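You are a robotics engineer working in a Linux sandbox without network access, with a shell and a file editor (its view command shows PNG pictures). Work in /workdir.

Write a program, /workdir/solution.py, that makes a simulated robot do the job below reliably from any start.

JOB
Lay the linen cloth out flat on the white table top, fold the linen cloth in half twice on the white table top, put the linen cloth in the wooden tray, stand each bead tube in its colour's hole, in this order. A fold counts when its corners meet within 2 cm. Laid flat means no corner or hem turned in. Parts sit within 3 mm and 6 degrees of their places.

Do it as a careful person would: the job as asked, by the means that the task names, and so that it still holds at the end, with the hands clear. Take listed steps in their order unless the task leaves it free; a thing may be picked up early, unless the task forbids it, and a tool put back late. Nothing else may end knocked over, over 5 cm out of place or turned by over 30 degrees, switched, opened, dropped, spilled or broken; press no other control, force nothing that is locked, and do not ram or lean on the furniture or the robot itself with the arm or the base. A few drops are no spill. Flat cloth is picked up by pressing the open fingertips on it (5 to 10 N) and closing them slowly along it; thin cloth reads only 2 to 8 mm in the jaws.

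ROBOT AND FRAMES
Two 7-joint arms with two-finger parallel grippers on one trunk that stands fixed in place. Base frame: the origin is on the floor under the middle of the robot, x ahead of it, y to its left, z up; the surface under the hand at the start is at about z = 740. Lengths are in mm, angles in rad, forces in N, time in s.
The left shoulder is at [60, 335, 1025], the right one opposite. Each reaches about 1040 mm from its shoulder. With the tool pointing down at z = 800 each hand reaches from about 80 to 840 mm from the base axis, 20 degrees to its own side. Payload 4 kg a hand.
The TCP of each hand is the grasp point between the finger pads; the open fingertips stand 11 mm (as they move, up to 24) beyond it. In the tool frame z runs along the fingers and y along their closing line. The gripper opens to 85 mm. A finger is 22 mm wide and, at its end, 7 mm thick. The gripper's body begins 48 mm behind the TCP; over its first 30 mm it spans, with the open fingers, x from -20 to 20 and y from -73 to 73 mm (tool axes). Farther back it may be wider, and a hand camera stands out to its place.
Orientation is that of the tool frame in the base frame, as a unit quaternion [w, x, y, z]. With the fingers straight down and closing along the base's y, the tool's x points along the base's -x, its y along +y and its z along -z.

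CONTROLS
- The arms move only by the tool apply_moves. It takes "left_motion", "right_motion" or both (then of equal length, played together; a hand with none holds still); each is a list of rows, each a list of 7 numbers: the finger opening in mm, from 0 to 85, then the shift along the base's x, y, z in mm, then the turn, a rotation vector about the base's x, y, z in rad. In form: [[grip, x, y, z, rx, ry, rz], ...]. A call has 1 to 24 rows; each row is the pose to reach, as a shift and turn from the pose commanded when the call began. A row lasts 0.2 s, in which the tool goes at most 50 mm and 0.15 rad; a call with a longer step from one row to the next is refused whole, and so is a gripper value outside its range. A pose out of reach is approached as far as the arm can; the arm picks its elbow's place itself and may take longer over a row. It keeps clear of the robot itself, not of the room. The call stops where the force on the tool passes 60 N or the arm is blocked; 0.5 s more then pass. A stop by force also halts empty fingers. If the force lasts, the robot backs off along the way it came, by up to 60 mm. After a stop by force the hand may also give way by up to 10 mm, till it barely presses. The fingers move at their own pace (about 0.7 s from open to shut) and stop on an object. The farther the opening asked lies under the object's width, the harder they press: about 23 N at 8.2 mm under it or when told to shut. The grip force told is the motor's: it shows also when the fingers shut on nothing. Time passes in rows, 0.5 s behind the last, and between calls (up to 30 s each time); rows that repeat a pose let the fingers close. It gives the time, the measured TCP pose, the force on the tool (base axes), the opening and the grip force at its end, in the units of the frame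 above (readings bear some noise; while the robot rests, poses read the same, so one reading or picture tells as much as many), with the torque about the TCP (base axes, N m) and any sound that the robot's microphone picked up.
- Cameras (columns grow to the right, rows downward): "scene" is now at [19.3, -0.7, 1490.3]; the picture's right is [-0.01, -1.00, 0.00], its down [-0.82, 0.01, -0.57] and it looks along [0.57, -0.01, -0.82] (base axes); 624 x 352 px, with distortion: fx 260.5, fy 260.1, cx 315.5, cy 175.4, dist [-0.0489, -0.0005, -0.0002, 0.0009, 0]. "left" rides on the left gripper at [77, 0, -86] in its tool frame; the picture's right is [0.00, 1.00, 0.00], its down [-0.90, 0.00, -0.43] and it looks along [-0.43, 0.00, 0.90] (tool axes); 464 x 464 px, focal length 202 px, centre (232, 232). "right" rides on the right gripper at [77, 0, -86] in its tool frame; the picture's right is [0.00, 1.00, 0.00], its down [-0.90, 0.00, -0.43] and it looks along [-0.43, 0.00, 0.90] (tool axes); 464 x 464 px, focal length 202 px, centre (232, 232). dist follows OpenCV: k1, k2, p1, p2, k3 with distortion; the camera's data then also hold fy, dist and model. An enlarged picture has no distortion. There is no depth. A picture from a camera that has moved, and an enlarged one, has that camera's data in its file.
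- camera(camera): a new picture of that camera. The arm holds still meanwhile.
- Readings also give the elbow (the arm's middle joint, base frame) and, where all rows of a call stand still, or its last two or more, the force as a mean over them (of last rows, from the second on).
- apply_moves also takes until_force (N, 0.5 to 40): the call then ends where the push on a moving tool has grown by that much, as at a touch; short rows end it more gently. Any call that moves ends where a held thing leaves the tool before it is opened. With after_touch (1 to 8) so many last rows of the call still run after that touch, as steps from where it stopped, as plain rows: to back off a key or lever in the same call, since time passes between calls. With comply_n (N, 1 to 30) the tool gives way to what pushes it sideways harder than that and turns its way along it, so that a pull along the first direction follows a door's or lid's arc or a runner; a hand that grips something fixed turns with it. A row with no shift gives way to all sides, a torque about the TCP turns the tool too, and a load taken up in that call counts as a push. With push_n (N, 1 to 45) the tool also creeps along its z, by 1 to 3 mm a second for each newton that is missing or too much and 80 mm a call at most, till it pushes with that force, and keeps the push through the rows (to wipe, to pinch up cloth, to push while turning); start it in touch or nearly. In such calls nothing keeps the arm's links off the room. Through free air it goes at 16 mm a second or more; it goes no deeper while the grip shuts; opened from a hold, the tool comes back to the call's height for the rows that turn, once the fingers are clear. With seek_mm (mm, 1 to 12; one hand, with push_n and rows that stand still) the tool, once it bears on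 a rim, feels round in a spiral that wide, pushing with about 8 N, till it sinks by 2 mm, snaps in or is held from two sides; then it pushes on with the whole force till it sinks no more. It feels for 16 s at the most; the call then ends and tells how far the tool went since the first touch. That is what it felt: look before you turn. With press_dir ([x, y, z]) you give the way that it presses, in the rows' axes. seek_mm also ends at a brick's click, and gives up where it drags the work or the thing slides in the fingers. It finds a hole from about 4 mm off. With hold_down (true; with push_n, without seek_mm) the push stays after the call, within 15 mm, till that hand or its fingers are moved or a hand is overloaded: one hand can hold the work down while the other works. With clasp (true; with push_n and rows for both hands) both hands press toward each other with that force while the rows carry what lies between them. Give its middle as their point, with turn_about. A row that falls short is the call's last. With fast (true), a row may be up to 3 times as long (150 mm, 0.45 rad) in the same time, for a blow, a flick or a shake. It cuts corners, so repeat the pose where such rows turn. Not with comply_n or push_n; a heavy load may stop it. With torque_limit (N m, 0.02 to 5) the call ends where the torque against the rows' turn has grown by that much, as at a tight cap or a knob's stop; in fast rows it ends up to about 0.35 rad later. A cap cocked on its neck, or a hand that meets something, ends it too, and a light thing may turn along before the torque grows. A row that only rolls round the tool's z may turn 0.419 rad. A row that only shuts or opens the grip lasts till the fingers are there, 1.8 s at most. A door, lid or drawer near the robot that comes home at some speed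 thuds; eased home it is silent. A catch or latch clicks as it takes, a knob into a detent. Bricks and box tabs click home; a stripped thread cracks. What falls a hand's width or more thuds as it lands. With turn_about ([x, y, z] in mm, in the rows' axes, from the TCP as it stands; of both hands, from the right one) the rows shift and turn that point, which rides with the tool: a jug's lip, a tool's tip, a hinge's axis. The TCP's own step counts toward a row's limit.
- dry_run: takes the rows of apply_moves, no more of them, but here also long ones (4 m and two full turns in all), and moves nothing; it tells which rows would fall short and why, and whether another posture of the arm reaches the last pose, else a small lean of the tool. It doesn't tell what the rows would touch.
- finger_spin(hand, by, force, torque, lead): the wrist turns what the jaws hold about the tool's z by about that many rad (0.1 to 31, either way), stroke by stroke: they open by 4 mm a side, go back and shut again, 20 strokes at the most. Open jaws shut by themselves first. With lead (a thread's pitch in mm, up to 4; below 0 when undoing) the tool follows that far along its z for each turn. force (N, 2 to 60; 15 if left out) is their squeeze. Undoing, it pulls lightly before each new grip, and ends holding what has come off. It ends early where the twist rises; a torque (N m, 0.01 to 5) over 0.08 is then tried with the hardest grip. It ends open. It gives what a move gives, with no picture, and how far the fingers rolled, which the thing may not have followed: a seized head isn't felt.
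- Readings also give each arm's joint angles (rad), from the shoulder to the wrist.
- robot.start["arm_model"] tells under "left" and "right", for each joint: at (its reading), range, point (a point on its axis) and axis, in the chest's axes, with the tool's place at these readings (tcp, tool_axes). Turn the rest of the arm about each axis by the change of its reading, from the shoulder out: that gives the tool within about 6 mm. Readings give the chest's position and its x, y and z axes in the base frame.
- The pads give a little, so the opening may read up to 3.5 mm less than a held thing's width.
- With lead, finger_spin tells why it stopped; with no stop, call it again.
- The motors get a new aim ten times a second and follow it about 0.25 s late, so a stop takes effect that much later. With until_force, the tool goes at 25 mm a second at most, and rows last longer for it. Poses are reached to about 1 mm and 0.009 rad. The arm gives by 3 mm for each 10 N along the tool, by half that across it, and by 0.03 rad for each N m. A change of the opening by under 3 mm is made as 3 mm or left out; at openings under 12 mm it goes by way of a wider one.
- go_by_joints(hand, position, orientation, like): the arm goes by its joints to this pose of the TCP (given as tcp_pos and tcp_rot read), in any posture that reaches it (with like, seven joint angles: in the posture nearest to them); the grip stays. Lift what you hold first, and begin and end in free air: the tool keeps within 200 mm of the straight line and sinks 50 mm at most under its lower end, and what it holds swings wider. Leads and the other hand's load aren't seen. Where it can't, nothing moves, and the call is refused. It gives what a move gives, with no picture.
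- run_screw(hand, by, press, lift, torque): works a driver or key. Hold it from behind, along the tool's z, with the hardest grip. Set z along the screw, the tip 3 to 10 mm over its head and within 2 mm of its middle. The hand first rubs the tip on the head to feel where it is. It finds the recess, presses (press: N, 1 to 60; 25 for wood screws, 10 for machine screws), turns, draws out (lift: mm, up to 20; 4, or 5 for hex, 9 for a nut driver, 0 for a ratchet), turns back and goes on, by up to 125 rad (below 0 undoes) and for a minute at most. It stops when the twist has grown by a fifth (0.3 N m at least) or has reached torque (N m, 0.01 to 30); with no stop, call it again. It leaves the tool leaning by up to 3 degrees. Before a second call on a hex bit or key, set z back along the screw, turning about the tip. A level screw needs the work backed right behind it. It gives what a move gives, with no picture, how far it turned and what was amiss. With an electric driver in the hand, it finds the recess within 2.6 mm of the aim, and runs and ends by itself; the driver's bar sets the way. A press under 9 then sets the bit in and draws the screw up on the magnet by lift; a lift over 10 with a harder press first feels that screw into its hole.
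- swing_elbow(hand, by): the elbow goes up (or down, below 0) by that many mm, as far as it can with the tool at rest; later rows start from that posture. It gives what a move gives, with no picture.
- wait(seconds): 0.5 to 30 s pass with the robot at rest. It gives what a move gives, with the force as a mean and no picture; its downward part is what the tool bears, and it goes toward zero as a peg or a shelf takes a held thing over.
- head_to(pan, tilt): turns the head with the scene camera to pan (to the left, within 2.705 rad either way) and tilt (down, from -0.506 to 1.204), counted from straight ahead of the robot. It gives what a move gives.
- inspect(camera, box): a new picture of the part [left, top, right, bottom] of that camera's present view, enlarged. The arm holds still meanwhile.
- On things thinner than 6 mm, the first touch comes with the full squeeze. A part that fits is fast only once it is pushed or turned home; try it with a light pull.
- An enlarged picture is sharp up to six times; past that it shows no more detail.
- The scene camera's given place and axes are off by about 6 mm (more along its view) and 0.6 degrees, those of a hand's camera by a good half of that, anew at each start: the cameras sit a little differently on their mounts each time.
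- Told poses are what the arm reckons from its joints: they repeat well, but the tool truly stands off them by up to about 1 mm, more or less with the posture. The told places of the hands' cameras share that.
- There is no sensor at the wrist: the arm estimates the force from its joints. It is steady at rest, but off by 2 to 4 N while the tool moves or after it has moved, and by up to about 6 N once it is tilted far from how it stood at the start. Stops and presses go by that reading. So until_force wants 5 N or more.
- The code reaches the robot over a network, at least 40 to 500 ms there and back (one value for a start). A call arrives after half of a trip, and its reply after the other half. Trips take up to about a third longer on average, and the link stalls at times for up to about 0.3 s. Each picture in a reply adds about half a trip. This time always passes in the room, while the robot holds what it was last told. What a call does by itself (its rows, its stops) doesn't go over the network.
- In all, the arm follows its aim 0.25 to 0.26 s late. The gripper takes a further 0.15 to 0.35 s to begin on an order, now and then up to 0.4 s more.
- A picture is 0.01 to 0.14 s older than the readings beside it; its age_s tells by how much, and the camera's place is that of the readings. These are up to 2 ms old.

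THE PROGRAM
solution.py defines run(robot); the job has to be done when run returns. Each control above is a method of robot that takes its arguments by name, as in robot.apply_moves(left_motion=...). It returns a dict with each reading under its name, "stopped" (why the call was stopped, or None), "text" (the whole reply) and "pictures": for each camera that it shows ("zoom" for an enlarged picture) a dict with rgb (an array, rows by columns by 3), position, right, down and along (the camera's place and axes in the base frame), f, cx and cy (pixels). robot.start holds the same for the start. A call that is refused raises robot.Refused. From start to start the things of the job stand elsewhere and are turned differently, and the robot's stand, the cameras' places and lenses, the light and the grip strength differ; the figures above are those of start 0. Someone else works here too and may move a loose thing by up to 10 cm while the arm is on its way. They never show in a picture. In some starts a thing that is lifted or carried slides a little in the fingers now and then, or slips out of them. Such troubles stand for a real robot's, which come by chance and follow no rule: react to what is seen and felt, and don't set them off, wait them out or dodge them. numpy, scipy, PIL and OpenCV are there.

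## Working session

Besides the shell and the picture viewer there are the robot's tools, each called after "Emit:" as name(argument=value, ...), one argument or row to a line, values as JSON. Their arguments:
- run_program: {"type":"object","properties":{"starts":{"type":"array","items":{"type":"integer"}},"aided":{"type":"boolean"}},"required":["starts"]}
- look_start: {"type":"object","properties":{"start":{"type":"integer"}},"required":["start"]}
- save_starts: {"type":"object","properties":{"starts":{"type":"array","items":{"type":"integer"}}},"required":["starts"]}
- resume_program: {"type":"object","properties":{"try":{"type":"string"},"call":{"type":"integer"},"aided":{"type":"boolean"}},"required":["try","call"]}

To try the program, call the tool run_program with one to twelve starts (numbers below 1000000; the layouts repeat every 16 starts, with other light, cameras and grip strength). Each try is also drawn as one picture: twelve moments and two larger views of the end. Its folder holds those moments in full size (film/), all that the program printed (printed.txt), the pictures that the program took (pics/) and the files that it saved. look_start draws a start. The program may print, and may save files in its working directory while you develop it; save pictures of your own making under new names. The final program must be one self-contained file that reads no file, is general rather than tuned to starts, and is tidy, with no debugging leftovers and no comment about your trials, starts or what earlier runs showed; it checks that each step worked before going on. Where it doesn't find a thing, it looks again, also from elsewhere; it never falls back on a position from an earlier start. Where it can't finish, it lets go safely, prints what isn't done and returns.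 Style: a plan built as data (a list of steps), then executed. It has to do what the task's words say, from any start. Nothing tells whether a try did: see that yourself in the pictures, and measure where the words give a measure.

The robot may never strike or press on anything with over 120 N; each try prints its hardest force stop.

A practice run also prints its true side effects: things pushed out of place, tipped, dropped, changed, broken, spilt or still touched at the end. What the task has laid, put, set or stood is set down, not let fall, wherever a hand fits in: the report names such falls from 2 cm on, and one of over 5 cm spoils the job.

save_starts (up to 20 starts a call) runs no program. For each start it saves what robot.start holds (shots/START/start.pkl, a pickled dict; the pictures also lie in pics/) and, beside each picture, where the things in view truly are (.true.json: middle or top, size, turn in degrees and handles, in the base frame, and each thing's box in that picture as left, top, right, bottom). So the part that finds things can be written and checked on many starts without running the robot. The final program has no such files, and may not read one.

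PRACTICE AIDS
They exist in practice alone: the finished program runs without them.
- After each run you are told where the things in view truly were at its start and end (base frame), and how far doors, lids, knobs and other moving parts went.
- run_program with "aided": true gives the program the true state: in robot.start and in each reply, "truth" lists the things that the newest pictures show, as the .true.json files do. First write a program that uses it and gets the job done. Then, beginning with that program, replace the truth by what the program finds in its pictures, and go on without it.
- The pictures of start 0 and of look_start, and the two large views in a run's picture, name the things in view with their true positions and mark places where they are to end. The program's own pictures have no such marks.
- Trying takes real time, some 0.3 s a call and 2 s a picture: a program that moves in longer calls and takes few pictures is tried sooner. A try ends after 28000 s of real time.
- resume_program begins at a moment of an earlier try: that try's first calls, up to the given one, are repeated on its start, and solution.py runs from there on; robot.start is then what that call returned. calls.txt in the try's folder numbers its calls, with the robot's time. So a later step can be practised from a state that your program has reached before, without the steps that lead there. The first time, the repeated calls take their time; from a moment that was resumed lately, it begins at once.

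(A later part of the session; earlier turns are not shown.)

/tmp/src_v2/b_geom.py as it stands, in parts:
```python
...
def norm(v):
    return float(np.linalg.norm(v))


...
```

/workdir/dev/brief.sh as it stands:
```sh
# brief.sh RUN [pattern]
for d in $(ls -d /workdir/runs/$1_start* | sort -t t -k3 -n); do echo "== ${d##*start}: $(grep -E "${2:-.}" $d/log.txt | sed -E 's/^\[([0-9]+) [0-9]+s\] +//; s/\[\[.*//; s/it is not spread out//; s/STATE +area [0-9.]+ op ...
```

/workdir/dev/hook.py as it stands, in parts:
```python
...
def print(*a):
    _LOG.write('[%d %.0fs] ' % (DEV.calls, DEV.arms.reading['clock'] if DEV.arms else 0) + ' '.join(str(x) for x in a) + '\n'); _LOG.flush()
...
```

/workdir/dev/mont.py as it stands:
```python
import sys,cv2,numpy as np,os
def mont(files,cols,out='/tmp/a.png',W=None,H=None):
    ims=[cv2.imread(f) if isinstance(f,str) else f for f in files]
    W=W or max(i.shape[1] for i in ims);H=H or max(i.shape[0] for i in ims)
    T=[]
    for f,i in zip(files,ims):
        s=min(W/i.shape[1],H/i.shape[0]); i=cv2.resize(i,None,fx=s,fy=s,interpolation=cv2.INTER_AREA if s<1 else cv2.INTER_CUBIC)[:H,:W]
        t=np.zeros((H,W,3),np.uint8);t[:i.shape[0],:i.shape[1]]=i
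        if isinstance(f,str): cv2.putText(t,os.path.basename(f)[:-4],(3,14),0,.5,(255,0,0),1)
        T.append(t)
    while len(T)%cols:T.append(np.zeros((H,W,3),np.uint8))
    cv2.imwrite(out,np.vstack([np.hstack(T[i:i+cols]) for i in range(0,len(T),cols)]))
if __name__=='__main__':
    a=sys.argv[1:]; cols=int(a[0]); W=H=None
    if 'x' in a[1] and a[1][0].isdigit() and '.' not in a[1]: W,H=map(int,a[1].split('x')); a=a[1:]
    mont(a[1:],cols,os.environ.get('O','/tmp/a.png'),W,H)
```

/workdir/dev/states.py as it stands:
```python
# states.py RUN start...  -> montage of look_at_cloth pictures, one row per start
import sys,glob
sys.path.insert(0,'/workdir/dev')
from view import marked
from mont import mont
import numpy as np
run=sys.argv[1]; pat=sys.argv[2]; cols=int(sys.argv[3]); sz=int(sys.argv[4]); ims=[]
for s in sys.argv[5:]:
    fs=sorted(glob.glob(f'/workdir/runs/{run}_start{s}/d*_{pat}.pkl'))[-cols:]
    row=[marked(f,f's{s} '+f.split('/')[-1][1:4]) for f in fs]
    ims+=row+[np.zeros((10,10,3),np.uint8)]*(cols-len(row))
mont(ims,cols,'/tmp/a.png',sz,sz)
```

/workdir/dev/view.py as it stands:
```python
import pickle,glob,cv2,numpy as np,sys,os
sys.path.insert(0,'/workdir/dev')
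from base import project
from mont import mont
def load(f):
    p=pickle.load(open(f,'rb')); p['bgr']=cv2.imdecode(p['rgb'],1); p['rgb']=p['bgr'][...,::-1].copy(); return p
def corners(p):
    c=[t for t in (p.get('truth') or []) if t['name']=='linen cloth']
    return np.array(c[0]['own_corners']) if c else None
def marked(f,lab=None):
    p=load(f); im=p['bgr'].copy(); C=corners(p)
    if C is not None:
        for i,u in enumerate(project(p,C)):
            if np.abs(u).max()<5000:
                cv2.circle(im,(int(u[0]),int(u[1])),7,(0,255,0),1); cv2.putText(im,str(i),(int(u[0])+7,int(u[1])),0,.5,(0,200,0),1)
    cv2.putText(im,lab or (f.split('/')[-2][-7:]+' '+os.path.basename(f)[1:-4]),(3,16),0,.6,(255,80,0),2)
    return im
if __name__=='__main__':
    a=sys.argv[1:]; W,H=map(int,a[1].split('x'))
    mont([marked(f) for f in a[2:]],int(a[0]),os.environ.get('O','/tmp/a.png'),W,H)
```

Emit:
run_program(
  starts=[0,2,3,4,5,6,7,8,9,10,11,12],
  aided=true,
)

```text
start 0: the program ran to its end; ended at 200 s after 80 calls; force stops 0; side effects: none; picture: runs/043_start0/film.png
truly, at the start (base frame, mm): linen cloth middle [776.0, 144.0, 757.0], its own corners [[784.0, 238.0, 745.0], [760.0, 166.0, 742.0], [674.0, 103.0, 766.0], [895.0, 91.0, 741.0]], 34% lying open; white table top top [704.0, -35.0, 740.0], turned -135.0 degrees; wooden tray top [579.0, -111.0, 745.0], turned 63.0 degrees; wooden tray middle [556.0, -100.0, 754.0], turned 63.0 degrees; bead tube middle [415.0, 43.0, 768.0], turned 97.0 degrees; bead tube middle [368.0, -21.0, 768.0], turned 110.0 degrees; bead tube middle [479.0, -244.0, 768.0], turned -166.0 degrees; bead tube middle [319.0, -70.0, 768.0], turned -160.0 degrees
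truly, at the end (base frame, mm): linen cloth middle [746.0, 174.0, 742.0], its own corners [[939.0, 153.0, 741.0], [763.0, 365.0, 745.0], [553.0, 190.0, 745.0], [724.0, -14.0, 741.0]], 96% lying open; white table top top [704.0, -35.0, 740.0], turned -135.0 degrees; wooden tray top [579.0, -111.0, 745.0], turned 63.0 degrees; wooden tray middle [556.0, -100.0, 754.0], turned 63.0 degrees; bead tube middle [415.0, 43.0, 768.0], turned 97.0 degrees; bead tube middle [368.0, -21.0, 768.0], turned 110.0 degrees; bead tube middle [479.0, -244.0, 768.0], turned -166.0 degrees; bead tube middle [319.0, -70.0, 768.0], turned -160.0 degrees; cone holder middle [906.0, 392.0, 774.0], turned -135.0 degrees; tension disc middle [951.0, 347.0, 762.0], turned -135.0 degrees; violet cord cone middle [1033.0, 265.0, 813.0], turned -135.0 degrees; tension weight middle [988.0, 310.0, 759.0], turned -135.0 degrees

start 2: the program ran to its end; ended at 358 s after 145 calls; force stops 0; side effects: none; picture: runs/043_start2/film.png
truly, at the start (base frame, mm): linen cloth middle [778.0, 224.0, 760.0], its own corners [[786.0, 315.0, 766.0], [762.0, 252.0, 742.0], [696.0, 223.0, 741.0], [881.0, 178.0, 741.0]], 27% lying open; white table top top [704.0, 36.0, 740.0], turned -135.0 degrees; wooden tray top [524.0, 110.0, 745.0], turned -128.0 degrees; wooden tray middle [544.0, 94.0, 754.0], turned -128.0 degrees; bead tube middle [562.0, -163.0, 768.0], turned 13.0 degrees; bead tube middle [432.0, -120.0, 768.0], turned -120.0 degrees; bead tube middle [692.0, -201.0, 768.0], turned -168.0 degrees; bead tube middle [744.0, -130.0, 768.0], turned 69.0 degrees
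truly, at the end (base frame, mm): linen cloth middle [717.0, 268.0, 742.0], its own corners [[904.0, 262.0, 758.0], [724.0, 459.0, 746.0], [527.0, 281.0, 741.0], [710.0, 79.0, 744.0]], 96% lying open; white table top top [704.0, 36.0, 740.0], turned -135.0 degrees; wooden tray top [516.0, 96.0, 745.0], turned -130.0 degrees; wooden tray middle [535.0, 80.0, 754.0], turned -130.0 degrees; bead tube middle [562.0, -163.0, 768.0], turned 13.0 degrees; bead tube middle [432.0, -120.0, 768.0], turned -120.0 degrees; bead tube middle [692.0, -201.0, 768.0], turned -168.0 degrees; bead tube middle [744.0, -130.0, 768.0], turned 69.0 degrees; door middle [298.0, -864.0, 999.0], turned to 0.0 degrees (shut 0.0, open 100.0); cone holder middle [906.0, 463.0, 774.0], turned -135.0 degrees; tension disc middle [951.0, 418.0, 762.0], turned -135.0 degrees
truly, parts that move: door turns from 0 (shut) to 100 (open) degrees: 0 at the start, 0 to 0 on the way, 0 at the end

start 3: the program ran to its end; ended at 207 s after 84 calls; force stops 0; side effects: none; picture: runs/043_start3/film.png
truly, at the start (base frame, mm): linen cloth middle [661.0, 131.0, 759.0], its own corners [[594.0, 188.0, 759.0], [635.0, 125.0, 741.0], [608.0, 78.0, 741.0], [745.0, 173.0, 741.0]], 23% lying open; white table top top [723.0, -27.0, 740.0], turned -90.0 degrees; wooden tray top [730.0, -102.0, 745.0], turned 121.0 degrees; wooden tray middle [708.0, -115.0, 754.0], turned 121.0 degrees; bead tube middle [702.0, -290.0, 768.0], turned 14.0 degrees; bead tube middle [521.0, -319.0, 768.0], turned 145.0 degrees; bead tube middle [752.0, -297.0, 768.0], turned 27.0 degrees; bead tube middle [510.0, -212.0, 768.0], turned 26.0 degrees; cone holder middle [563.0, 418.0, 774.0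], turned -90.0 degrees; tension disc middle [627.0, 418.0, 762.0], turned -90.0 degrees; tension weight middle [679.0, 418.0, 759.0], turned -90.0 degrees; violet cord cone middle [743.0, 418.0, 813.0], turned -90.0 degrees; spooler parts board middle [655.0, 458.0, 757.0], turned -90.0 degrees; tension disc middle [561.0, 498.0, 762.0], turned -90.0 degrees; guide arm middle [654.0, 498.0, 765.0], turned -90.0 degrees
truly, at the end (base frame, mm): linen cloth middle [328.0, 454.0, 752.0], its own corners [[268.0, 465.0, 741.0], [221.0, 422.0, 703.0], [299.0, 455.0, 741.0], [457.0, 390.0, 741.0]], 38% lying open; wooden tray middle [708.0, -115.0, 754.0], turned 121.0 degrees; bead tube middle [702.0, -290.0, 768.0], turned 14.0 degrees; bead tube middle [521.0, -319.0, 768.0], turned 145.0 degrees; bead tube middle [752.0, -297.0, 768.0], turned 27.0 degrees; bead tube middle [510.0, -212.0, 768.0], turned 26.0 degrees

start 4: the program ran to its end; ended at 256 s after 109 calls; force stops 0; side effects: none; picture: runs/043_start4/film.png
truly, at the start (base frame, mm): linen cloth middle [567.0, 162.0, 760.0], its own corners [[488.0, 203.0, 762.0], [552.0, 154.0, 741.0], [514.0, 107.0, 741.0], [656.0, 209.0, 741.0]], 23% lying open; white table top top [672.0, 23.0, 740.0], turned -90.0 degrees; wooden tray top [670.0, -54.0, 745.0], turned 165.0 degrees; wooden tray middle [663.0, -78.0, 754.0], turned 165.0 degrees; bead tube middle [460.0, -34.0, 768.0], turned -60.0 degrees; bead tube middle [493.0, -203.0, 768.0], turned -27.0 degrees; bead tube middle [737.0, -282.0, 768.0], turned -27.0 degrees; bead tube middle [562.0, -262.0, 768.0], turned 70.0 degrees; cone holder middle [513.0, 468.0, 774.0], turned -90.0 degrees; tension disc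 middle [577.0, 468.0, 762.0], turned -90.0 degrees; tension weight middle [629.0, 468.0, 759.0], turned -90.0 degrees; violet cord cone middle [693.0, 468.0, 813.0], turned -90.0 degrees; spooler parts board middle [605.0, 508.0, 757.0], turned -90.0 degrees; tension disc middle [511.0, 548.0, 762.0], turned -90.0 degrees; guide arm middle [604.0, 548.0, 765.0], turned -90.0 degrees; guide mast middle [695.0, 548.0, 835.0], turned -90.0 degrees
truly, at the end (base frame, mm): linen cloth middle [543.0, 214.0, 742.0], its own corners [[677.0, 90.0, 758.0], [680.0, 348.0, 745.0], [409.0, 354.0, 741.0], [410.0, 81.0, 748.0]], 97% lying open; white table top top [672.0, 23.0, 740.0], turned -90.0 degrees; wooden tray top [670.0, -54.0, 745.0], turned 165.0 degrees; wooden tray middle [663.0, -78.0, 754.0], turned 165.0 degrees; bead tube middle [460.0, -34.0, 768.0], turned -60.0 degrees; bead tube middle [493.0, -203.0, 768.0], turned -27.0 degrees; bead tube middle [737.0, -282.0, 768.0], turned -27.0 degrees; bead tube middle [562.0, -262.0, 768.0], turned 70.0 degrees; cone holder middle [513.0, 468.0, 774.0], turned -90.0 degrees; tension disc middle [577.0, 468.0, 762.0], turned -90.0 degrees; tension weight middle [629.0, 468.0, 759.0], turned -90.0 degrees; violet cord cone middle [693.0, 468.0, 813.0], turned -90.0 degrees; tension disc middle [511.0, 548.0, 762.0], turned -90.0 degrees; spooler parts board middle [605.0, 508.0, 757.0], turned -90.0 degrees; guide arm middle [604.0, 548.0, 765.0], turned -90.0 degrees; guide mast middle [695.0, 548.0, 835.0], turned -90.0 degrees

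start 5: the program ran to its end; ended at 170 s after 76 calls; force stops 0; side effects: none; picture: runs/043_start5/film.png
truly, at the start (base frame, mm): linen cloth middle [796.0, 151.0, 758.0], its own corners [[816.0, 271.0, 760.0], [774.0, 167.0, 742.0], [711.0, 125.0, 741.0], [886.0, 130.0, 741.0]], 26% lying open; white table top top [704.0, -35.0, 740.0], turned -135.0 degrees; wooden tray top [706.0, -141.0, 745.0], turned 50.0 degrees; wooden tray middle [687.0, -125.0, 754.0], turned 50.0 degrees; bead tube middle [440.0, 8.0, 768.0], turned 75.0 degrees; bead tube middle [355.0, -72.0, 768.0], turned 60.0 degrees; bead tube middle [391.0, 32.0, 768.0], turned 27.0 degrees; bead tube middle [482.0, -46.0, 768.0], turned -118.0 degrees
truly, at the end (base frame, mm): linen cloth middle [751.0, 163.0, 742.0], its own corners [[935.0, 123.0, 741.0], [793.0, 347.0, 751.0], [564.0, 207.0, 746.0], [713.0, -22.0, 743.0]], 96% lying open; white table top top [704.0, -35.0, 740.0], turned -135.0 degrees; wooden tray top [706.0, -141.0, 745.0], turned 50.0 degrees; wooden tray middle [687.0, -125.0, 754.0], turned 50.0 degrees; bead tube middle [440.0, 8.0, 768.0], turned 75.0 degrees; bead tube middle [355.0, -72.0, 768.0], turned 60.0 degrees; bead tube middle [391.0, 32.0, 768.0], turned 27.0 degrees; bead tube middle [482.0, -46.0, 768.0], turned -118.0 degrees; cone holder middle [906.0, 392.0, 774.0], turned -135.0 degrees; tension disc middle [951.0, 347.0, 762.0], turned -135.0 degrees; violet cord cone middle [1033.0, 265.0, 813.0], turned -135.0 degrees

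start 6: the program ran to its end; ended at 266 s after 113 calls; force stops 0; side effects: none; picture: runs/043_start6/film.png
truly, at the start (base frame, mm): linen cloth middle [598.0, 176.0, 760.0], its own corners [[524.0, 236.0, 767.0], [574.0, 170.0, 743.0], [555.0, 97.0, 741.0], [676.0, 229.0, 741.0]], 23% lying open; white table top top [722.0, 23.0, 740.0], turned -90.0 degrees; wooden tray top [685.0, -103.0, 745.0], turned -87.0 degrees; wooden tray middle [710.0, -102.0, 754.0], turned -87.0 degrees; bead tube middle [778.0, -258.0, 768.0], turned -147.0 degrees; bead tube middle [500.0, -199.0, 768.0], turned 26.0 degrees; bead tube middle [712.0, -270.0, 768.0], turned -119.0 degrees; bead tube middle [520.0, -245.0, 768.0], turned 97.0 degrees; cone holder middle [563.0, 468.0, 774.0], turned -90.0 degrees; tension disc middle [627.0, 468.0, 762.0], turned -90.0 degrees
truly, at the end (base frame, mm): linen cloth middle [598.0, 217.0, 742.0], its own corners [[460.0, 79.0, 743.0], [465.0, 350.0, 743.0], [724.0, 358.0, 746.0], [734.0, 87.0, 741.0]], 97% lying open; white table top top [722.0, 23.0, 740.0], turned -90.0 degrees; wooden tray top [685.0, -103.0, 745.0], turned -87.0 degrees; wooden tray middle [710.0, -102.0, 754.0], turned -87.0 degrees; bead tube middle [778.0, -258.0, 768.0], turned -147.0 degrees; bead tube middle [500.0, -199.0, 768.0], turned 26.0 degrees; bead tube middle [712.0, -270.0, 768.0], turned -119.0 degrees; bead tube middle [520.0, -245.0, 768.0], turned 97.0 degrees; cone holder middle [563.0, 468.0, 774.0], turned -90.0 degrees; tension disc middle [627.0, 468.0, 762.0], turned -90.0 degrees; tension weight middle [679.0, 468.0, 759.0], turned -90.0 degrees; violet cord cone middle [743.0, 468.0, 813.0],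 turned -90.0 degrees; tension disc middle [561.0, 548.0, 762.0], turned -90.0 degrees; spooler parts board middle [655.0, 508.0, 757.0], turned -90.0 degrees; guide arm middle [654.0, 548.0, 765.0], turned -90.0 degrees

start 7: the program ran to its end; ended at 199 s after 76 calls; force stops 0; side effects: none; picture: runs/043_start7/film.png
truly, at the start (base frame, mm): linen cloth middle [562.0, 198.0, 757.0], its own corners [[555.0, 320.0, 741.0], [534.0, 204.0, 743.0], [505.0, 167.0, 741.0], [665.0, 238.0, 741.0]], 31% lying open; white table top top [672.0, 23.0, 740.0], turned -90.0 degrees; wooden tray top [522.0, -59.0, 745.0], turned -122.0 degrees; wooden tray middle [543.0, -72.0, 754.0], turned -122.0 degrees; bead tube middle [769.0, -193.0, 768.0], turned 133.0 degrees; bead tube middle [413.0, -243.0, 768.0], turned -49.0 degrees; bead tube middle [583.0, -264.0, 768.0], turned 102.0 degrees; bead tube middle [692.0, -252.0, 768.0], turned 149.0 degrees; cone holder middle [513.0, 468.0, 774.0], turned -90.0 degrees; tension disc middle [577.0, 468.0, 762.0], turned -90.0 degrees; violet cord cone middle [693.0, 468.0, 813.0], turned -90.0 degrees; tension weight middle [629.0, 468.0, 759.0], turned -90.0 degrees
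truly, at the end (base frame, mm): linen cloth middle [516.0, 223.0, 742.0], its own corners [[372.0, 353.0, 746.0], [390.0, 85.0, 749.0], [662.0, 97.0, 741.0], [639.0, 367.0, 741.0]], 97% lying open; white table top top [672.0, 23.0, 740.0], turned -90.0 degrees; wooden tray top [522.0, -59.0, 745.0], turned -122.0 degrees; wooden tray middle [543.0, -72.0, 754.0], turned -122.0 degrees; bead tube middle [769.0, -193.0, 768.0], turned 133.0 degrees; bead tube middle [413.0, -243.0, 768.0], turned -49.0 degrees; bead tube middle [583.0, -264.0, 768.0], turned 102.0 degrees; bead tube middle [692.0, -252.0, 768.0], turned 149.0 degrees; cone holder middle [513.0, 468.0, 774.0], turned -90.0 degrees; tension disc middle [577.0, 468.0, 762.0], turned -90.0 degrees; tension weight middle [629.0, 468.0, 759.0], turned -90.0 degrees; violet cord cone middle [693.0, 468.0, 813.0], turned -90.0 degrees; tension disc middle [511.0, 548.0, 762.0], turned -90.0 degrees; spooler parts board middle [605.0, 508.0, 757.0], turned -90.0 degrees; guide arm middle [604.0, 548.0, 765.0], turned -90.0 degrees

start 8: the program ran to its end; ended at 262 s after 100 calls; force stops 0; side effects: none; picture: runs/043_start8/film.png
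truly, at the start (base frame, mm): linen cloth middle [585.0, 263.0, 759.0], its own corners [[524.0, 332.0, 750.0], [550.0, 265.0, 742.0], [529.0, 218.0, 743.0], [678.0, 305.0, 741.0]], 27% lying open; white table top top [722.0, 73.0, 740.0], turned -90.0 degrees; wooden tray top [590.0, -43.0, 745.0], turned -23.0 degrees; wooden tray middle [600.0, -20.0, 754.0], turned -23.0 degrees; bead tube middle [572.0, -241.0, 768.0], turned 160.0 degrees; bead tube middle [497.0, -204.0, 768.0], turned -141.0 degrees; bead tube middle [716.0, -207.0, 768.0], turned -158.0 degrees; bead tube middle [428.0, -192.0, 768.0], turned 74.0 degrees; cone holder middle [563.0, 518.0, 774.0], turned -90.0 degrees; tension disc middle [627.0, 518.0, 762.0], turned -90.0 degrees
truly, at the end (base frame, mm): linen cloth middle [600.0, 276.0, 742.0], its own corners [[730.0, 144.0, 758.0], [737.0, 404.0, 741.0], [467.0, 415.0, 741.0], [471.0, 144.0, 752.0]], 95% lying open; white table top top [722.0, 73.0, 740.0], turned -90.0 degrees; wooden tray top [590.0, -43.0, 745.0], turned -23.0 degrees; wooden tray middle [600.0, -20.0, 754.0], turned -23.0 degrees; bead tube middle [572.0, -241.0, 768.0], turned 160.0 degrees; bead tube middle [497.0, -204.0, 768.0], turned -141.0 degrees; bead tube middle [716.0, -207.0, 768.0], turned -158.0 degrees; bead tube middle [428.0, -192.0, 768.0], turned 74.0 degrees; cone holder middle [563.0, 518.0, 774.0], turned -90.0 degrees; tension disc middle [627.0, 518.0, 762.0], turned -90.0 degrees; tension weight middle [679.0, 518.0, 759.0], turned -90.0 degrees; violet cord cone middle [743.0, 518.0, 813.0], turned -90.0 degrees; tension disc middle [561.0, 598.0, 762.0], turned -90.0 degrees; spooler parts board middle [655.0, 558.0, 757.0],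 turned -90.0 degrees; guide arm middle [654.0, 598.0, 765.0], turned -90.0 degrees; guide mast middle [745.0, 598.0, 835.0], turned -90.0 degrees

start 9: the program ran to its end; ended at 450 s after 161 calls; force stops 0; side effects: kit cloth is still touched; picture: runs/043_start9/film.png
truly, at the start (base frame, mm): linen cloth middle [646.0, 210.0, 759.0], its own corners [[570.0, 267.0, 770.0], [619.0, 205.0, 743.0], [597.0, 145.0, 741.0], [725.0, 242.0, 741.0]], 24% lying open; white table top top [772.0, 23.0, 740.0], turned -90.0 degrees; wooden tray top [619.0, -59.0, 745.0], turned -88.0 degrees; wooden tray middle [644.0, -59.0, 754.0], turned -88.0 degrees; bead tube middle [613.0, -240.0, 768.0], turned -176.0 degrees; bead tube middle [538.0, -281.0, 768.0], turned 158.0 degrees; bead tube middle [722.0, -238.0, 768.0], turned 44.0 degrees; bead tube middle [526.0, -231.0, 768.0], turned -52.0 degrees; cone holder middle [613.0, 468.0, 774.0], turned -90.0 degrees; tension disc middle [677.0, 468.0, 762.0], turned -90.0 degrees
truly, at the end (base frame, mm): linen cloth middle [655.0, 194.0, 743.0], its own corners [[524.0, 322.0, 753.0], [765.0, 331.0, 741.0], [722.0, 64.0, 741.0], [530.0, 75.0, 741.0]], 85% lying open; white table top top [772.0, 23.0, 740.0], turned -90.0 degrees; wooden tray top [624.0, -65.0, 745.0], turned -91.0 degrees; wooden tray middle [649.0, -66.0, 754.0], turned -91.0 degrees; bead tube middle [613.0, -240.0, 768.0], turned -176.0 degrees; bead tube middle [538.0, -281.0, 768.0], turned 158.0 degrees; bead tube middle [722.0, -238.0, 768.0], turned 44.0 degrees; bead tube middle [526.0, -231.0, 768.0], turned -52.0 degrees; tension weight middle [729.0, 468.0, 759.0], turned -90.0 degrees; violet cord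 cone middle [793.0, 468.0, 813.0], turned -90.0 degrees; tension disc middle [677.0, 468.0, 762.0], turned -90.0 degrees; cone holder middle [613.0, 468.0, 774.0], turned -90.0 degrees; spooler parts board middle [705.0, 508.0, 757.0], turned -90.0 degrees

start 10: the program ran to its end; ended at 289 s after 130 calls; force stops 0; side effects: none; picture: runs/043_start10/film.png
truly, at the start (base frame, mm): linen cloth middle [605.0, 203.0, 757.0], its own corners [[540.0, 278.0, 748.0], [564.0, 204.0, 742.0], [576.0, 159.0, 750.0], [706.0, 233.0, 741.0]], 29% lying open; white table top top [672.0, 23.0, 740.0], turned -90.0 degrees; wooden tray top [716.0, -61.0, 745.0], turned 75.0 degrees; wooden tray middle [692.0, -55.0, 754.0], turned 75.0 degrees; bead tube middle [459.0, -109.0, 768.0], turned -103.0 degrees; bead tube middle [460.0, -243.0, 768.0], turned 63.0 degrees; bead tube middle [595.0, -246.0, 768.0], turned -107.0 degrees; bead tube middle [418.0, -44.0, 768.0], turned 67.0 degrees; cone holder middle [513.0, 468.0, 774.0], turned -90.0 degrees; tension disc middle [577.0, 468.0, 762.0], turned -90.0 degrees; violet cord cone middle [693.0, 468.0, 813.0], turned -90.0 degrees; tension weight middle [629.0, 468.0, 759.0], turned -90.0 degrees; spooler parts board middle [605.0, 508.0, 757.0], turned -90.0 degrees
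truly, at the end (base frame, mm): linen cloth middle [528.0, 213.0, 742.0], its own corners [[394.0, 354.0, 742.0], [392.0, 80.0, 744.0], [663.0, 83.0, 741.0], [662.0, 348.0, 743.0]], 97% lying open; white table top top [672.0, 23.0, 740.0], turned -90.0 degrees; wooden tray top [716.0, -61.0, 745.0], turned 75.0 degrees; wooden tray middle [692.0, -55.0, 754.0], turned 75.0 degrees; bead tube middle [459.0, -109.0, 768.0], turned -103.0 degrees; bead tube middle [460.0, -243.0, 768.0], turned 63.0 degrees; bead tube middle [595.0, -246.0, 768.0], turned -107.0 degrees; bead tube middle [418.0, -44.0, 768.0], turned 67.0 degrees; cone holder middle [513.0, 468.0, 774.0], turned -90.0 degrees; tension disc middle [577.0, 468.0, 762.0], turned -90.0 degrees; tension weight middle [629.0, 468.0, 759.0], turned -90.0 degrees; violet cord cone middle [693.0, 468.0, 813.0], turned -90.0 degrees; tension disc middle [511.0, 548.0, 762.0], turned -90.0 degrees; spooler parts board middle [605.0, 508.0, 757.0], turned -90.0 degrees; guide arm middle [604.0, 548.0, 765.0], turned -90.0 degrees; guide mast middle [695.0, 548.0, 835.0], turned -90.0 degrees

start 11: the program ran to its end; ended at 454 s after 169 calls; force stops 0; side effects: kit cloth is still touched; picture: runs/043_start11/film.png
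truly, at the start (base frame, mm): linen cloth middle [579.0, 160.0, 759.0], its own corners [[495.0, 197.0, 754.0], [546.0, 131.0, 740.0], [540.0, 94.0, 741.0], [649.0, 191.0, 742.0]], 24% lying open; white table top top [673.0, -27.0, 740.0], turned -90.0 degrees; wooden tray top [741.0, -134.0, 745.0], turned 104.0 degrees; wooden tray middle [716.0, -140.0, 754.0], turned 104.0 degrees; bead tube middle [426.0, -204.0, 768.0], turned 117.0 degrees; bead tube middle [444.0, -262.0, 768.0], turned -89.0 degrees; bead tube middle [662.0, -316.0, 768.0], turned 33.0 degrees; bead tube middle [529.0, -280.0, 768.0], turned 64.0 degrees
truly, at the end (base frame, mm): linen cloth middle [601.0, 171.0, 749.0], its own corners [[788.0, 146.0, 741.0], [612.0, 114.0, 748.0], [444.0, 233.0, 764.0], [605.0, 159.0, 741.0]], 37% lying open; white table top top [673.0, -27.0, 740.0], turned -90.0 degrees; wooden tray top [741.0, -134.0, 745.0], turned 104.0 degrees; wooden tray middle [716.0, -140.0, 754.0], turned 104.0 degrees; bead tube middle [426.0, -204.0, 768.0], turned 117.0 degrees; bead tube middle [444.0, -262.0, 768.0], turned -89.0 degrees; bead tube middle [662.0, -316.0, 768.0], turned 33.0 degrees; bead tube middle [529.0, -280.0, 768.0], turned 64.0 degrees; cone holder middle [513.0, 418.0, 774.0], turned -90.0 degrees; tension disc middle [577.0, 418.0, 762.0], turned -90.0 degrees; tension weight middle [629.0, 418.0, 759.0], turned -90.0 degrees; spooler parts board middle [605.0, 458.0, 757.0], turned -90.0 degrees; violet cord cone middle [693.0, 418.0, 813.0], turned -90.0 degrees; tension disc middle [511.0, 498.0, 762.0], turned -90.0 degrees; guide arm middle [604.0, 498.0, 765.0], turned -90.0 degrees; guide mast middle [695.0, 498.0, 835.0], turned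 -90.0 degrees

start 12: the program ran to its end; ended at 218 s after 93 calls; force stops 0; side effects: none; picture: runs/043_start12/film.png
truly, at the start (base frame, mm): linen cloth middle [606.0, 96.0, 757.0], its own corners [[546.0, 201.0, 741.0], [580.0, 91.0, 741.0], [572.0, 19.0, 741.0], [670.0, 156.0, 741.0]], 28% lying open; white table top top [673.0, -77.0, 740.0], turned -90.0 degrees; wooden tray top [502.0, -189.0, 745.0], turned -87.0 degrees; wooden tray middle [527.0, -188.0, 754.0], turned -87.0 degrees; bead tube middle [482.0, -351.0, 768.0], turned -8.0 degrees; bead tube middle [419.0, -380.0, 768.0], turned 35.0 degrees; bead tube middle [584.0, -345.0, 768.0], turned -92.0 degrees; bead tube middle [655.0, -383.0, 768.0], turned -34.0 degrees; cone holder middle [513.0, 368.0, 774.0], turned -90.0 degrees; tension disc middle [577.0, 368.0, 762.0], turned -90.0 degrees; violet cord cone middle [693.0, 368.0, 813.0], turned -90.0 degrees; tension weight middle [629.0, 368.0, 759.0], turned -90.0 degrees
truly, at the end (base frame, mm): linen cloth middle [558.0, 96.0, 741.0], its own corners [[408.0, -23.0, 741.0], [678.0, -55.0, 743.0], [702.0, 204.0, 741.0], [438.0, 242.0, 741.0]], 96% lying open; white table top top [673.0, -77.0, 740.0], turned -90.0 degrees; wooden tray top [502.0, -189.0, 745.0], turned -87.0 degrees; wooden tray middle [527.0, -188.0, 754.0], turned -87.0 degrees; bead tube middle [482.0, -351.0, 768.0], turned -8.0 degrees; bead tube middle [419.0, -380.0, 768.0], turned 35.0 degrees; bead tube middle [584.0, -345.0, 768.0], turned -92.0 degrees; bead tube middle [655.0, -383.0, 768.0], turned -34.0 degrees; cone holder middle [513.0, 368.0, 774.0], turned -90.0 degrees; tension disc middle [577.0,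 368.0, 762.0], turned -90.0 degrees; violet cord cone middle [693.0, 368.0, 813.0], turned -90.0 degrees; tension weight middle [629.0, 368.0, 759.0], turned -90.0 degrees; tension disc middle [511.0, 448.0, 762.0], turned -90.0 degrees; spooler parts board middle [605.0, 408.0, 757.0], turned -90.0 degrees; guide mast middle [695.0, 448.0, 835.0], turned -90.0 degrees; guide arm middle [604.0, 448.0, 765.0], turned -90.0 degrees
```

```bash
cd /workdir; cat > dev/b2.sh <<'E'
sh /workdir/dev/brief.sh $1 'STATE|ACT|TROUBLE|DONE|Error|stroke|Could|CAP' 60 | sed -E 's/ l[01]\.[0-9]+//g; s/ lean[0-9.]*//g; s/stroke [^|]*\|/s/g; s/ L[0-9]*\|/|/g; s/ l\|/|/g; s/ lea?\|/|/g'
E
sh dev/b2.sh 043; python3 dev/states.py 043 look_at_cloth 10 180 0 2 3 4 5 6 7 8 9 10 11 12
```

```text
== 0: -> 0.34  |away l c3@1 a89 r c2@5 a71|-> 0.5  |away l c0@27 a90 r c3@2 a79|-> 0.89  |ssss-> 0.96 FLAT |DONE|
== 2: -> 0.27  |kite l c3@1 a96|-> 0.41  |away l c3@41 a152 r c1@91 a113|-> 0.53  |toward l c0@2 a87 r c1@1 a88|-> 0.85  |toward l c0@2 a94 r c1@1 a51|-> 0.86  |ss-> 0.91  |s-> 0.92  |toward l c1@0 a84 r c2@2 a93|-> 0.89  |ssss-> 0.96 FLAT |DONE|
== 3: -> 0.23  |kite l c2@3 a82|-> 0.35  |away l c1@96 a122 r c2@9 a31|TROUBLE the corner is not where it was|-> 0.35  |away l c2@9 a35 r c0@3 a87|-> 0.45  |toward l c1@3 a94 r c0@6 a45|TROUBLE the pinch came up empty|
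== 4: -> 0.23  |kite l c2@3 a84|-> 0.23  |toward l c2@10 a83 r c0@21 a88|-> 0.4  |away l c1@0 a89 r c3@33 a82|-> 0.59  |away l c1@2 a85 r c0@3 a69|-> 0.89  |ssss-> 0.97 FLAT |DONE|
== 5: -> 0.26  |toward l c0@58 a91 r c2@1 a87|-> 0.42  |away l c0@2 a136 r c3@2 a91|-> 0.91  |sss-> 0.96 FLAT |DONE|
== 6: -> 0.23  |toward l c3@37 a86 r c0@8 a45|TROUBLE the corner is not where it was|-> 0.23  |kite l c2@2 a82|-> 0.33  |away l c2@53 a135 r c0@73 a101|-> 0.57  |toward l c1@2 a94 r c0@0 a95|-> 0.89  |ss-> 0.92  |ssss-> 0.97 FLAT |DONE|
== 7: -> 0.31  |away l c0@1 a88 r c2@65 a98|-> 0.38  |toward l c0@0 a75 r c1@1 a91|-> 0.89  |sss-> 0.97 FLAT |DONE|
== 8: -> 0.27  |away l c3@65 a98 r c2@1 a87|-> 0.49  |toward l c3@83 a145 r c0@54 a90|-> 0.6  |away l c2@0 a77 r c1@0 a92|-> 0.82  |away l c1@2 a93 r c0@3 a91|-> 0.95 FLAT |DONE|
== 9: -> 0.24  |away l c3@33 a75 r c2@2 a80|TROUBLE what was held has left the fingers|-> 0.36  |away l c2@24 a28 r c0@2 a86|-> 0.48  |toward l c1@1 a94 r c0@8 a84|-> 0.69  |away l c1@1 a87 r c2@23 a133|-> 0.89  |away l c0@5 a92 r c1@0 a101|-> 0.86  |ssss-> 0.87  |away l c1@3 a73 r c2@37 a91|-> 0.76  |sssCAP|
== 10: -> 0.29  |toward l c0@35 a90 r c2@51 a91|-> 0.42  |away l c3@3 a92 r c2@43 a75|-> 0.84  |toward l c0@1 a95 r c1@0 a93|-> 0.93  |toward l c0@1 a96 r c1@3 a83|-> 0.95  |ssss-> 0.97 a corner is turned in |ssss-> 0.97 FLAT |DONE|
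== 11: -> 0.24  |kite l c2@1 a85|-> 0.36  |away l c2@27 a109 r c3@2 a76|-> 0.67  |away l c3@2 a75 r c0@67 a86|-> 0.62  |toward l c2@3 a93 r c1@30 a105|-> 0.48  |kite l c3@2 a86|-> 0.57  |shake left [151.6 149.3]|-> 0.58  |toward l c1@5 a84 r c0@100 a118|-> 0.54  |away l c1@19 a151 r c3@106 a120|-> 0.59  |kite l c0@2 a98|-> 0.38  |shake left [104.9 157.2]|CAP|
== 12: -> 0.28  |toward l c0@3 a88 r c2@3 a91|-> 0.38  |away l c3@53 a81 r c2@2 a66|-> 0.6  |away l c2@51 a148 r c1@1 a94|-> 0.95  |sss-> 0.96 FLAT |DONE|
```

View /tmp/a.png

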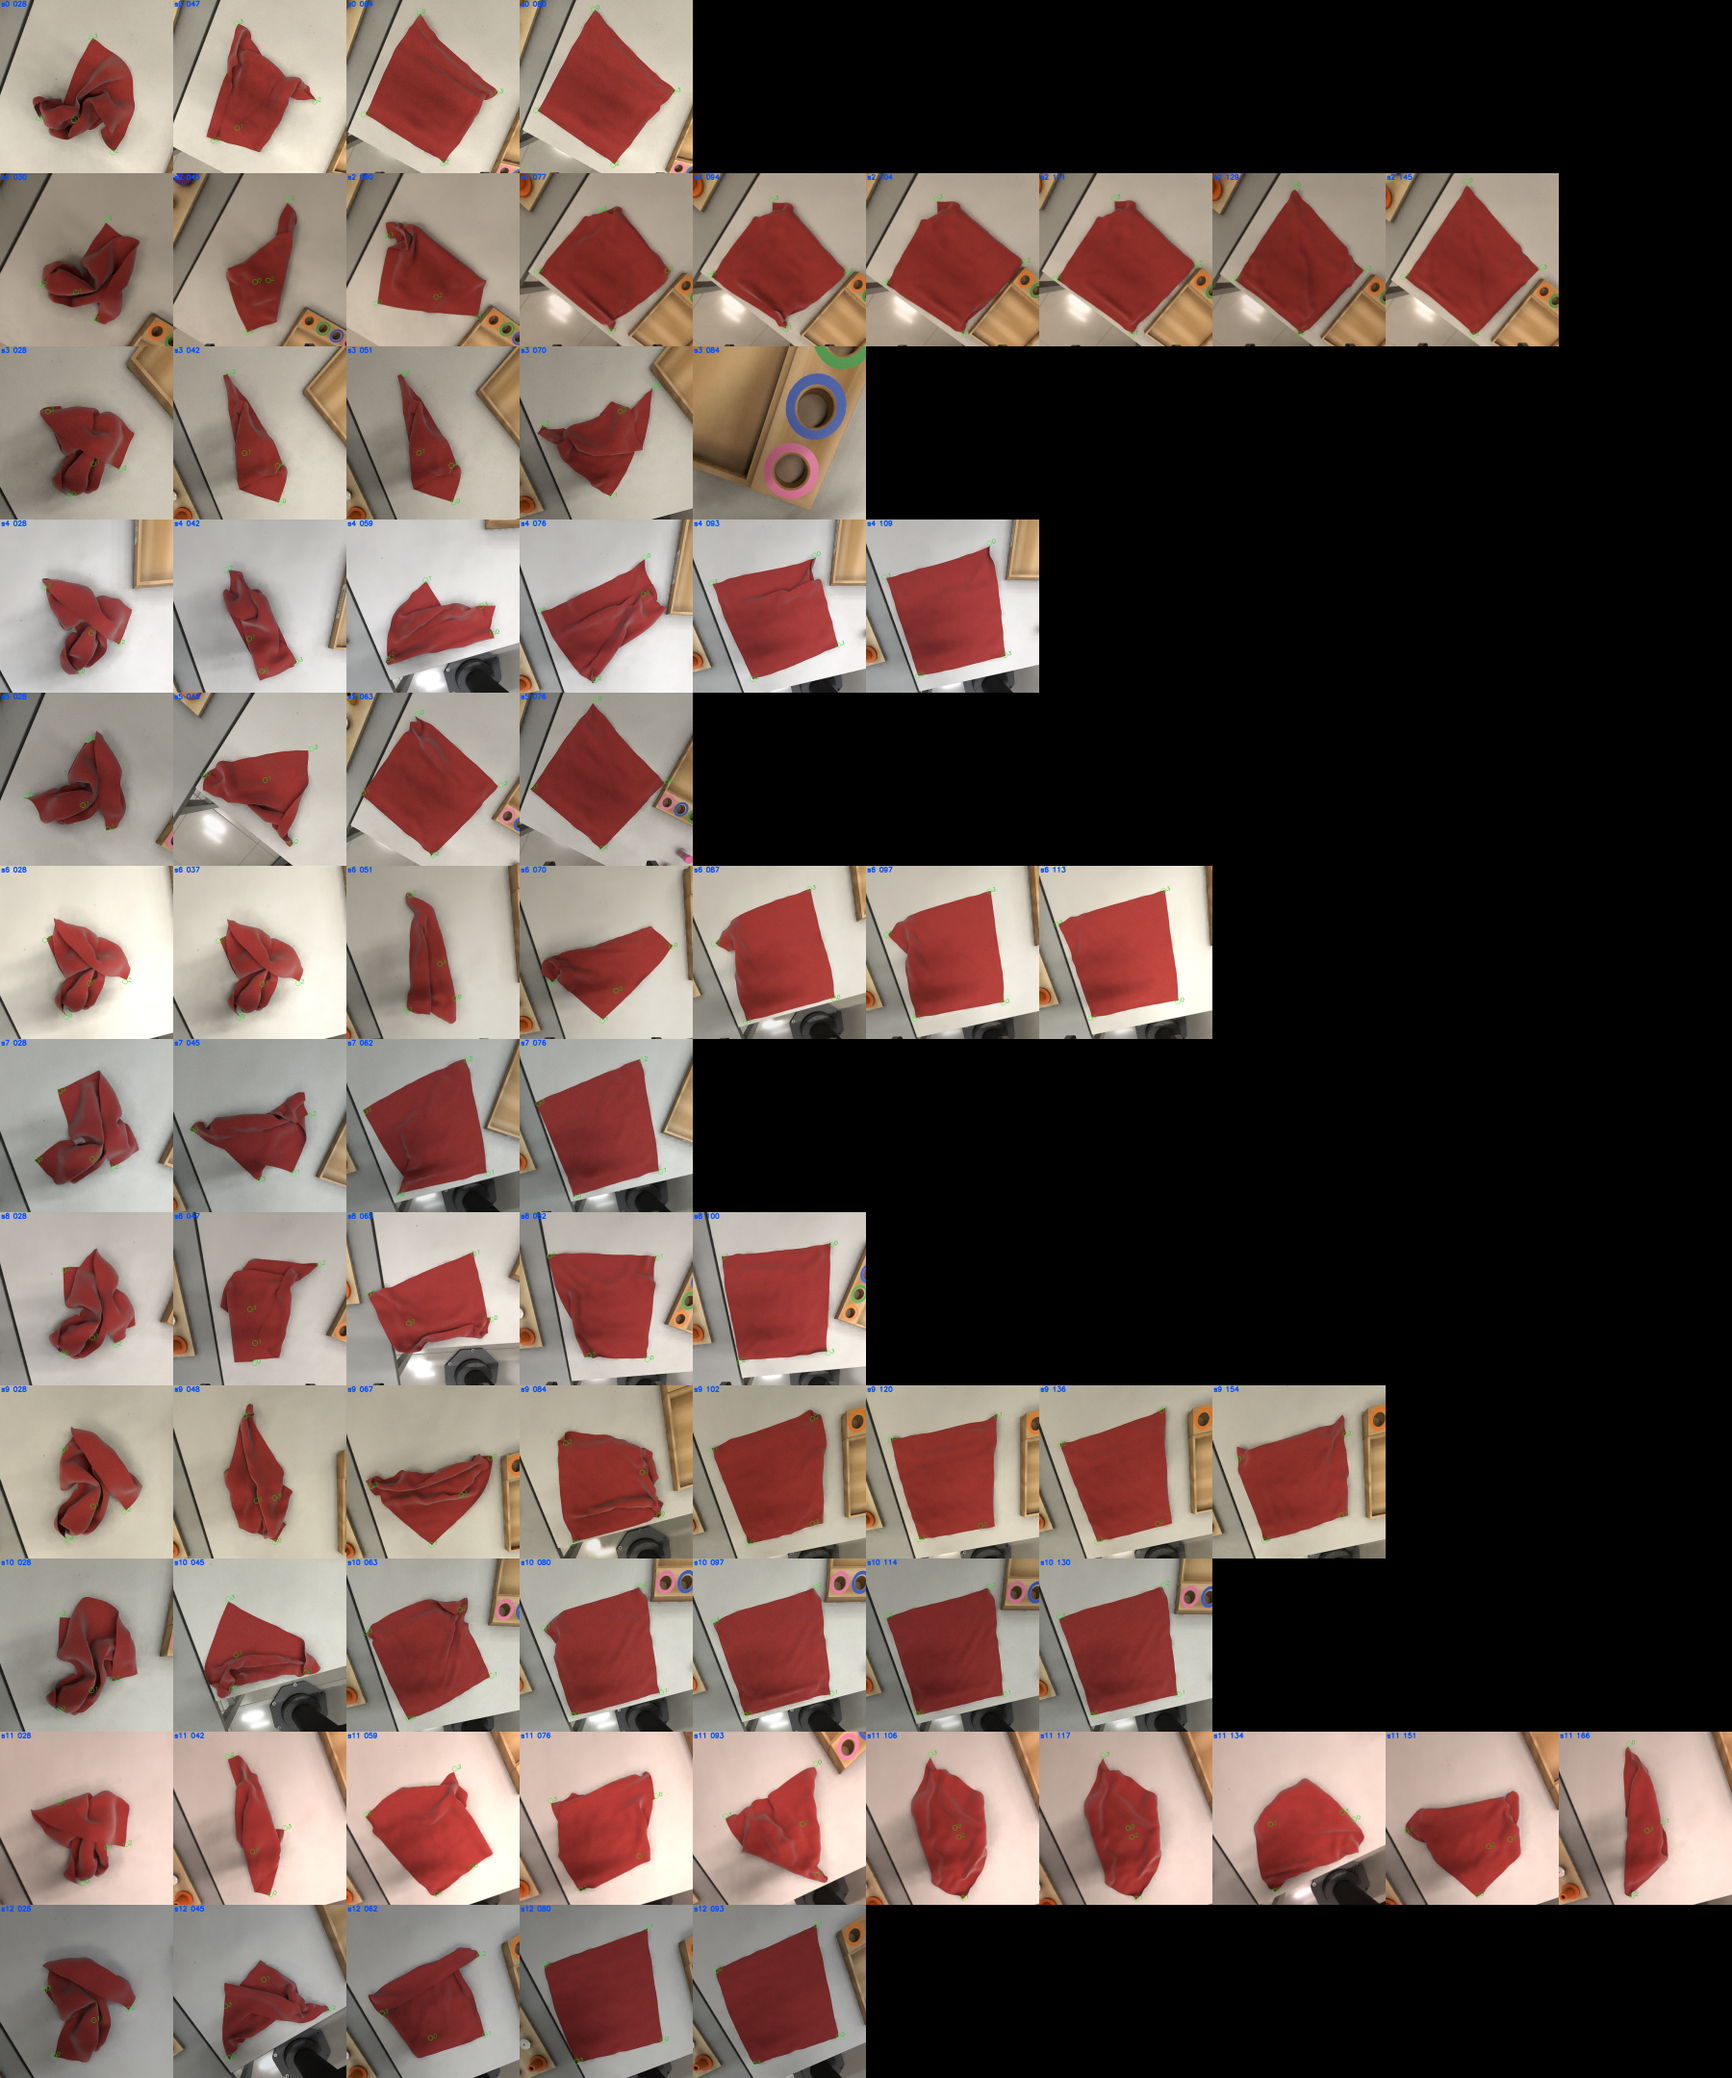

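```bash
cd /workdir; cat > dev/traymove.py <<'E'
import sys,glob,pickle,numpy as np
for d in sorted(glob.glob(f'/workdir/runs/{sys.argv[1]}_start*')):
    last=None; tubes=None
    for f in sorted(glob.glob(d+'/d*.pkl')):
        p=pickle.load(open(f,'rb')); t=[x for x in p['truth'] if x['name']=='wooden tray' and 'centre' in x]
        if not t: continue
        c=np.array(t[0]['centre'][:2])
        if last is not None and np.linalg.norm(c-last[0])>1.5: print(d[-7:],last[1],f.split('/')[-1],c-last[0])
        last=(c,f.split('/')[-1])
E
python3 dev/traymove.py 043; python3 dev/traymove.py 042; grep -E "^\[(9[4-9]|1[01][0-9]|12[0-9]) " runs/043_start2/log.txt | cut -c1-150; tail -5 runs/043_start3/log.txt | cut -c1-150;  grep -E "^\[(4[89]|5[0-9]|6[0-9]|7[0-9]|8[0-4]) " runs/043_start9/log.txt | cut -c1-150; grep -A3 shake runs/043_start11/log.txt | cut -c1-150
```

```text
_start2 d047_take_corners.pkl d058_look_over.pkl [ -4. -11.]
_start2 d116_take_corners.pkl d127_look_over.pkl [-4. -3.]
_start9 d088_take_corners.pkl d100_look_over.pkl [ 5. -7.]
_start2 d131_take_corners.pkl d142_look_over.pkl [ -4. -14.]
_start9 d069_take_corners.pkl d083_look_over.pkl [ 0. -2.]
_start9 d140_take_corners.pkl d151_look_over.pkl [ 2. -6.]
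[94 236s] STATE area 0.85 open 0.86 it is not spread out [[36, 14, 13], [295, 31, 11], [316, 262, 1], [57, 252, 4]]
[94 236s]   stroke left [271.4  34.7] 30
[97 245s]   stroke left [296.8 244.8] 29
[104 262s] STATE area 0.92 open 0.91 it is not spread out [[69, 16, 15], [335, 32, 2], [327, 292, 1], [66, 252, 4]]
[104 262s]   stroke left [82.2 29.9] 21
[111 278s] STATE area 0.92 open 0.92 it is not spread out [[48, 12, 12], [319, 16, 7], [322, 281, 1], [63, 252, 4]]
[112 278s] dry right hand would fall short: row 3 (row 3: the arm would meet the other arm; short by 13.0 mm and 0.0 rad; another posture of the arm r
[113 278s]   ACT toward l c1@0 a84 l0.95 lean0.0 r c2@2 a93 l0.72 lean0.2 L263
[119 294s] pinched [('left', 2.0), ('right', 7.2)]
[121 301s] span 198 [2.3, 2.3]
[129 323s] STATE area 0.9 open 0.89 it is not spread out [[51, 276, 21], [44, 15, 5], [292, 3, 1], [307, 270, 4]]
[129 323s]   stroke left [290.8 251.2] 25
    cloth = look_at_cloth(bench)
  File "solution.py", line 953, in look_at_cloth
    raise Trouble("the cloth was not found")
<run_path>.Trouble: the cloth was not found

[48 133s] STATE area 0.34 open 0.36  [[177, 124, 1], [146, 238, 3], [151, 398, 18], [190, 237, 1]]
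[49 133s]   ACT away l c2@24 a28 l0.00 lean0.2 r c0@2 a86 l0.57 lean0.3 L292
[55 152s] pinched [('left', 2.4), ('right', 4.3)]
[58 161s] span 209 [2.4, 3.1]
[67 188s] STATE area 0.47 open 0.48  [[305, 308, 20], [136, 122, 1], [25, 303, 17], [236, 242, 1]]
[68 188s]   ACT toward l c1@1 a94 l0.85 lean0.0 r c0@8 a84 l0.57 lean0.5 L255
[74 204s] pinched [('left', 1.9), ('right', 3.1)]
[76 212s] span 189 [1.9, 3.1]
[84 235s] STATE area 0.68 open 0.69  [[291, 23, 20], [51, 6, 10], [117, 233, 18], [273, 133, 1]]
[106 282s]   ACT shake left [151.6 149.3]
[110 294s] pinched [('left', 0.0)]
[113 301s] pinched [('left', 0.0)]
[117 310s] STATE area 0.58 open 0.58  [[184, 278, 1], [147, 94, 19], [186, 255, 2], [178, 428, 14]]
--
[166 437s]   ACT shake left [104.9 157.2]
[170 454s] CAP
```

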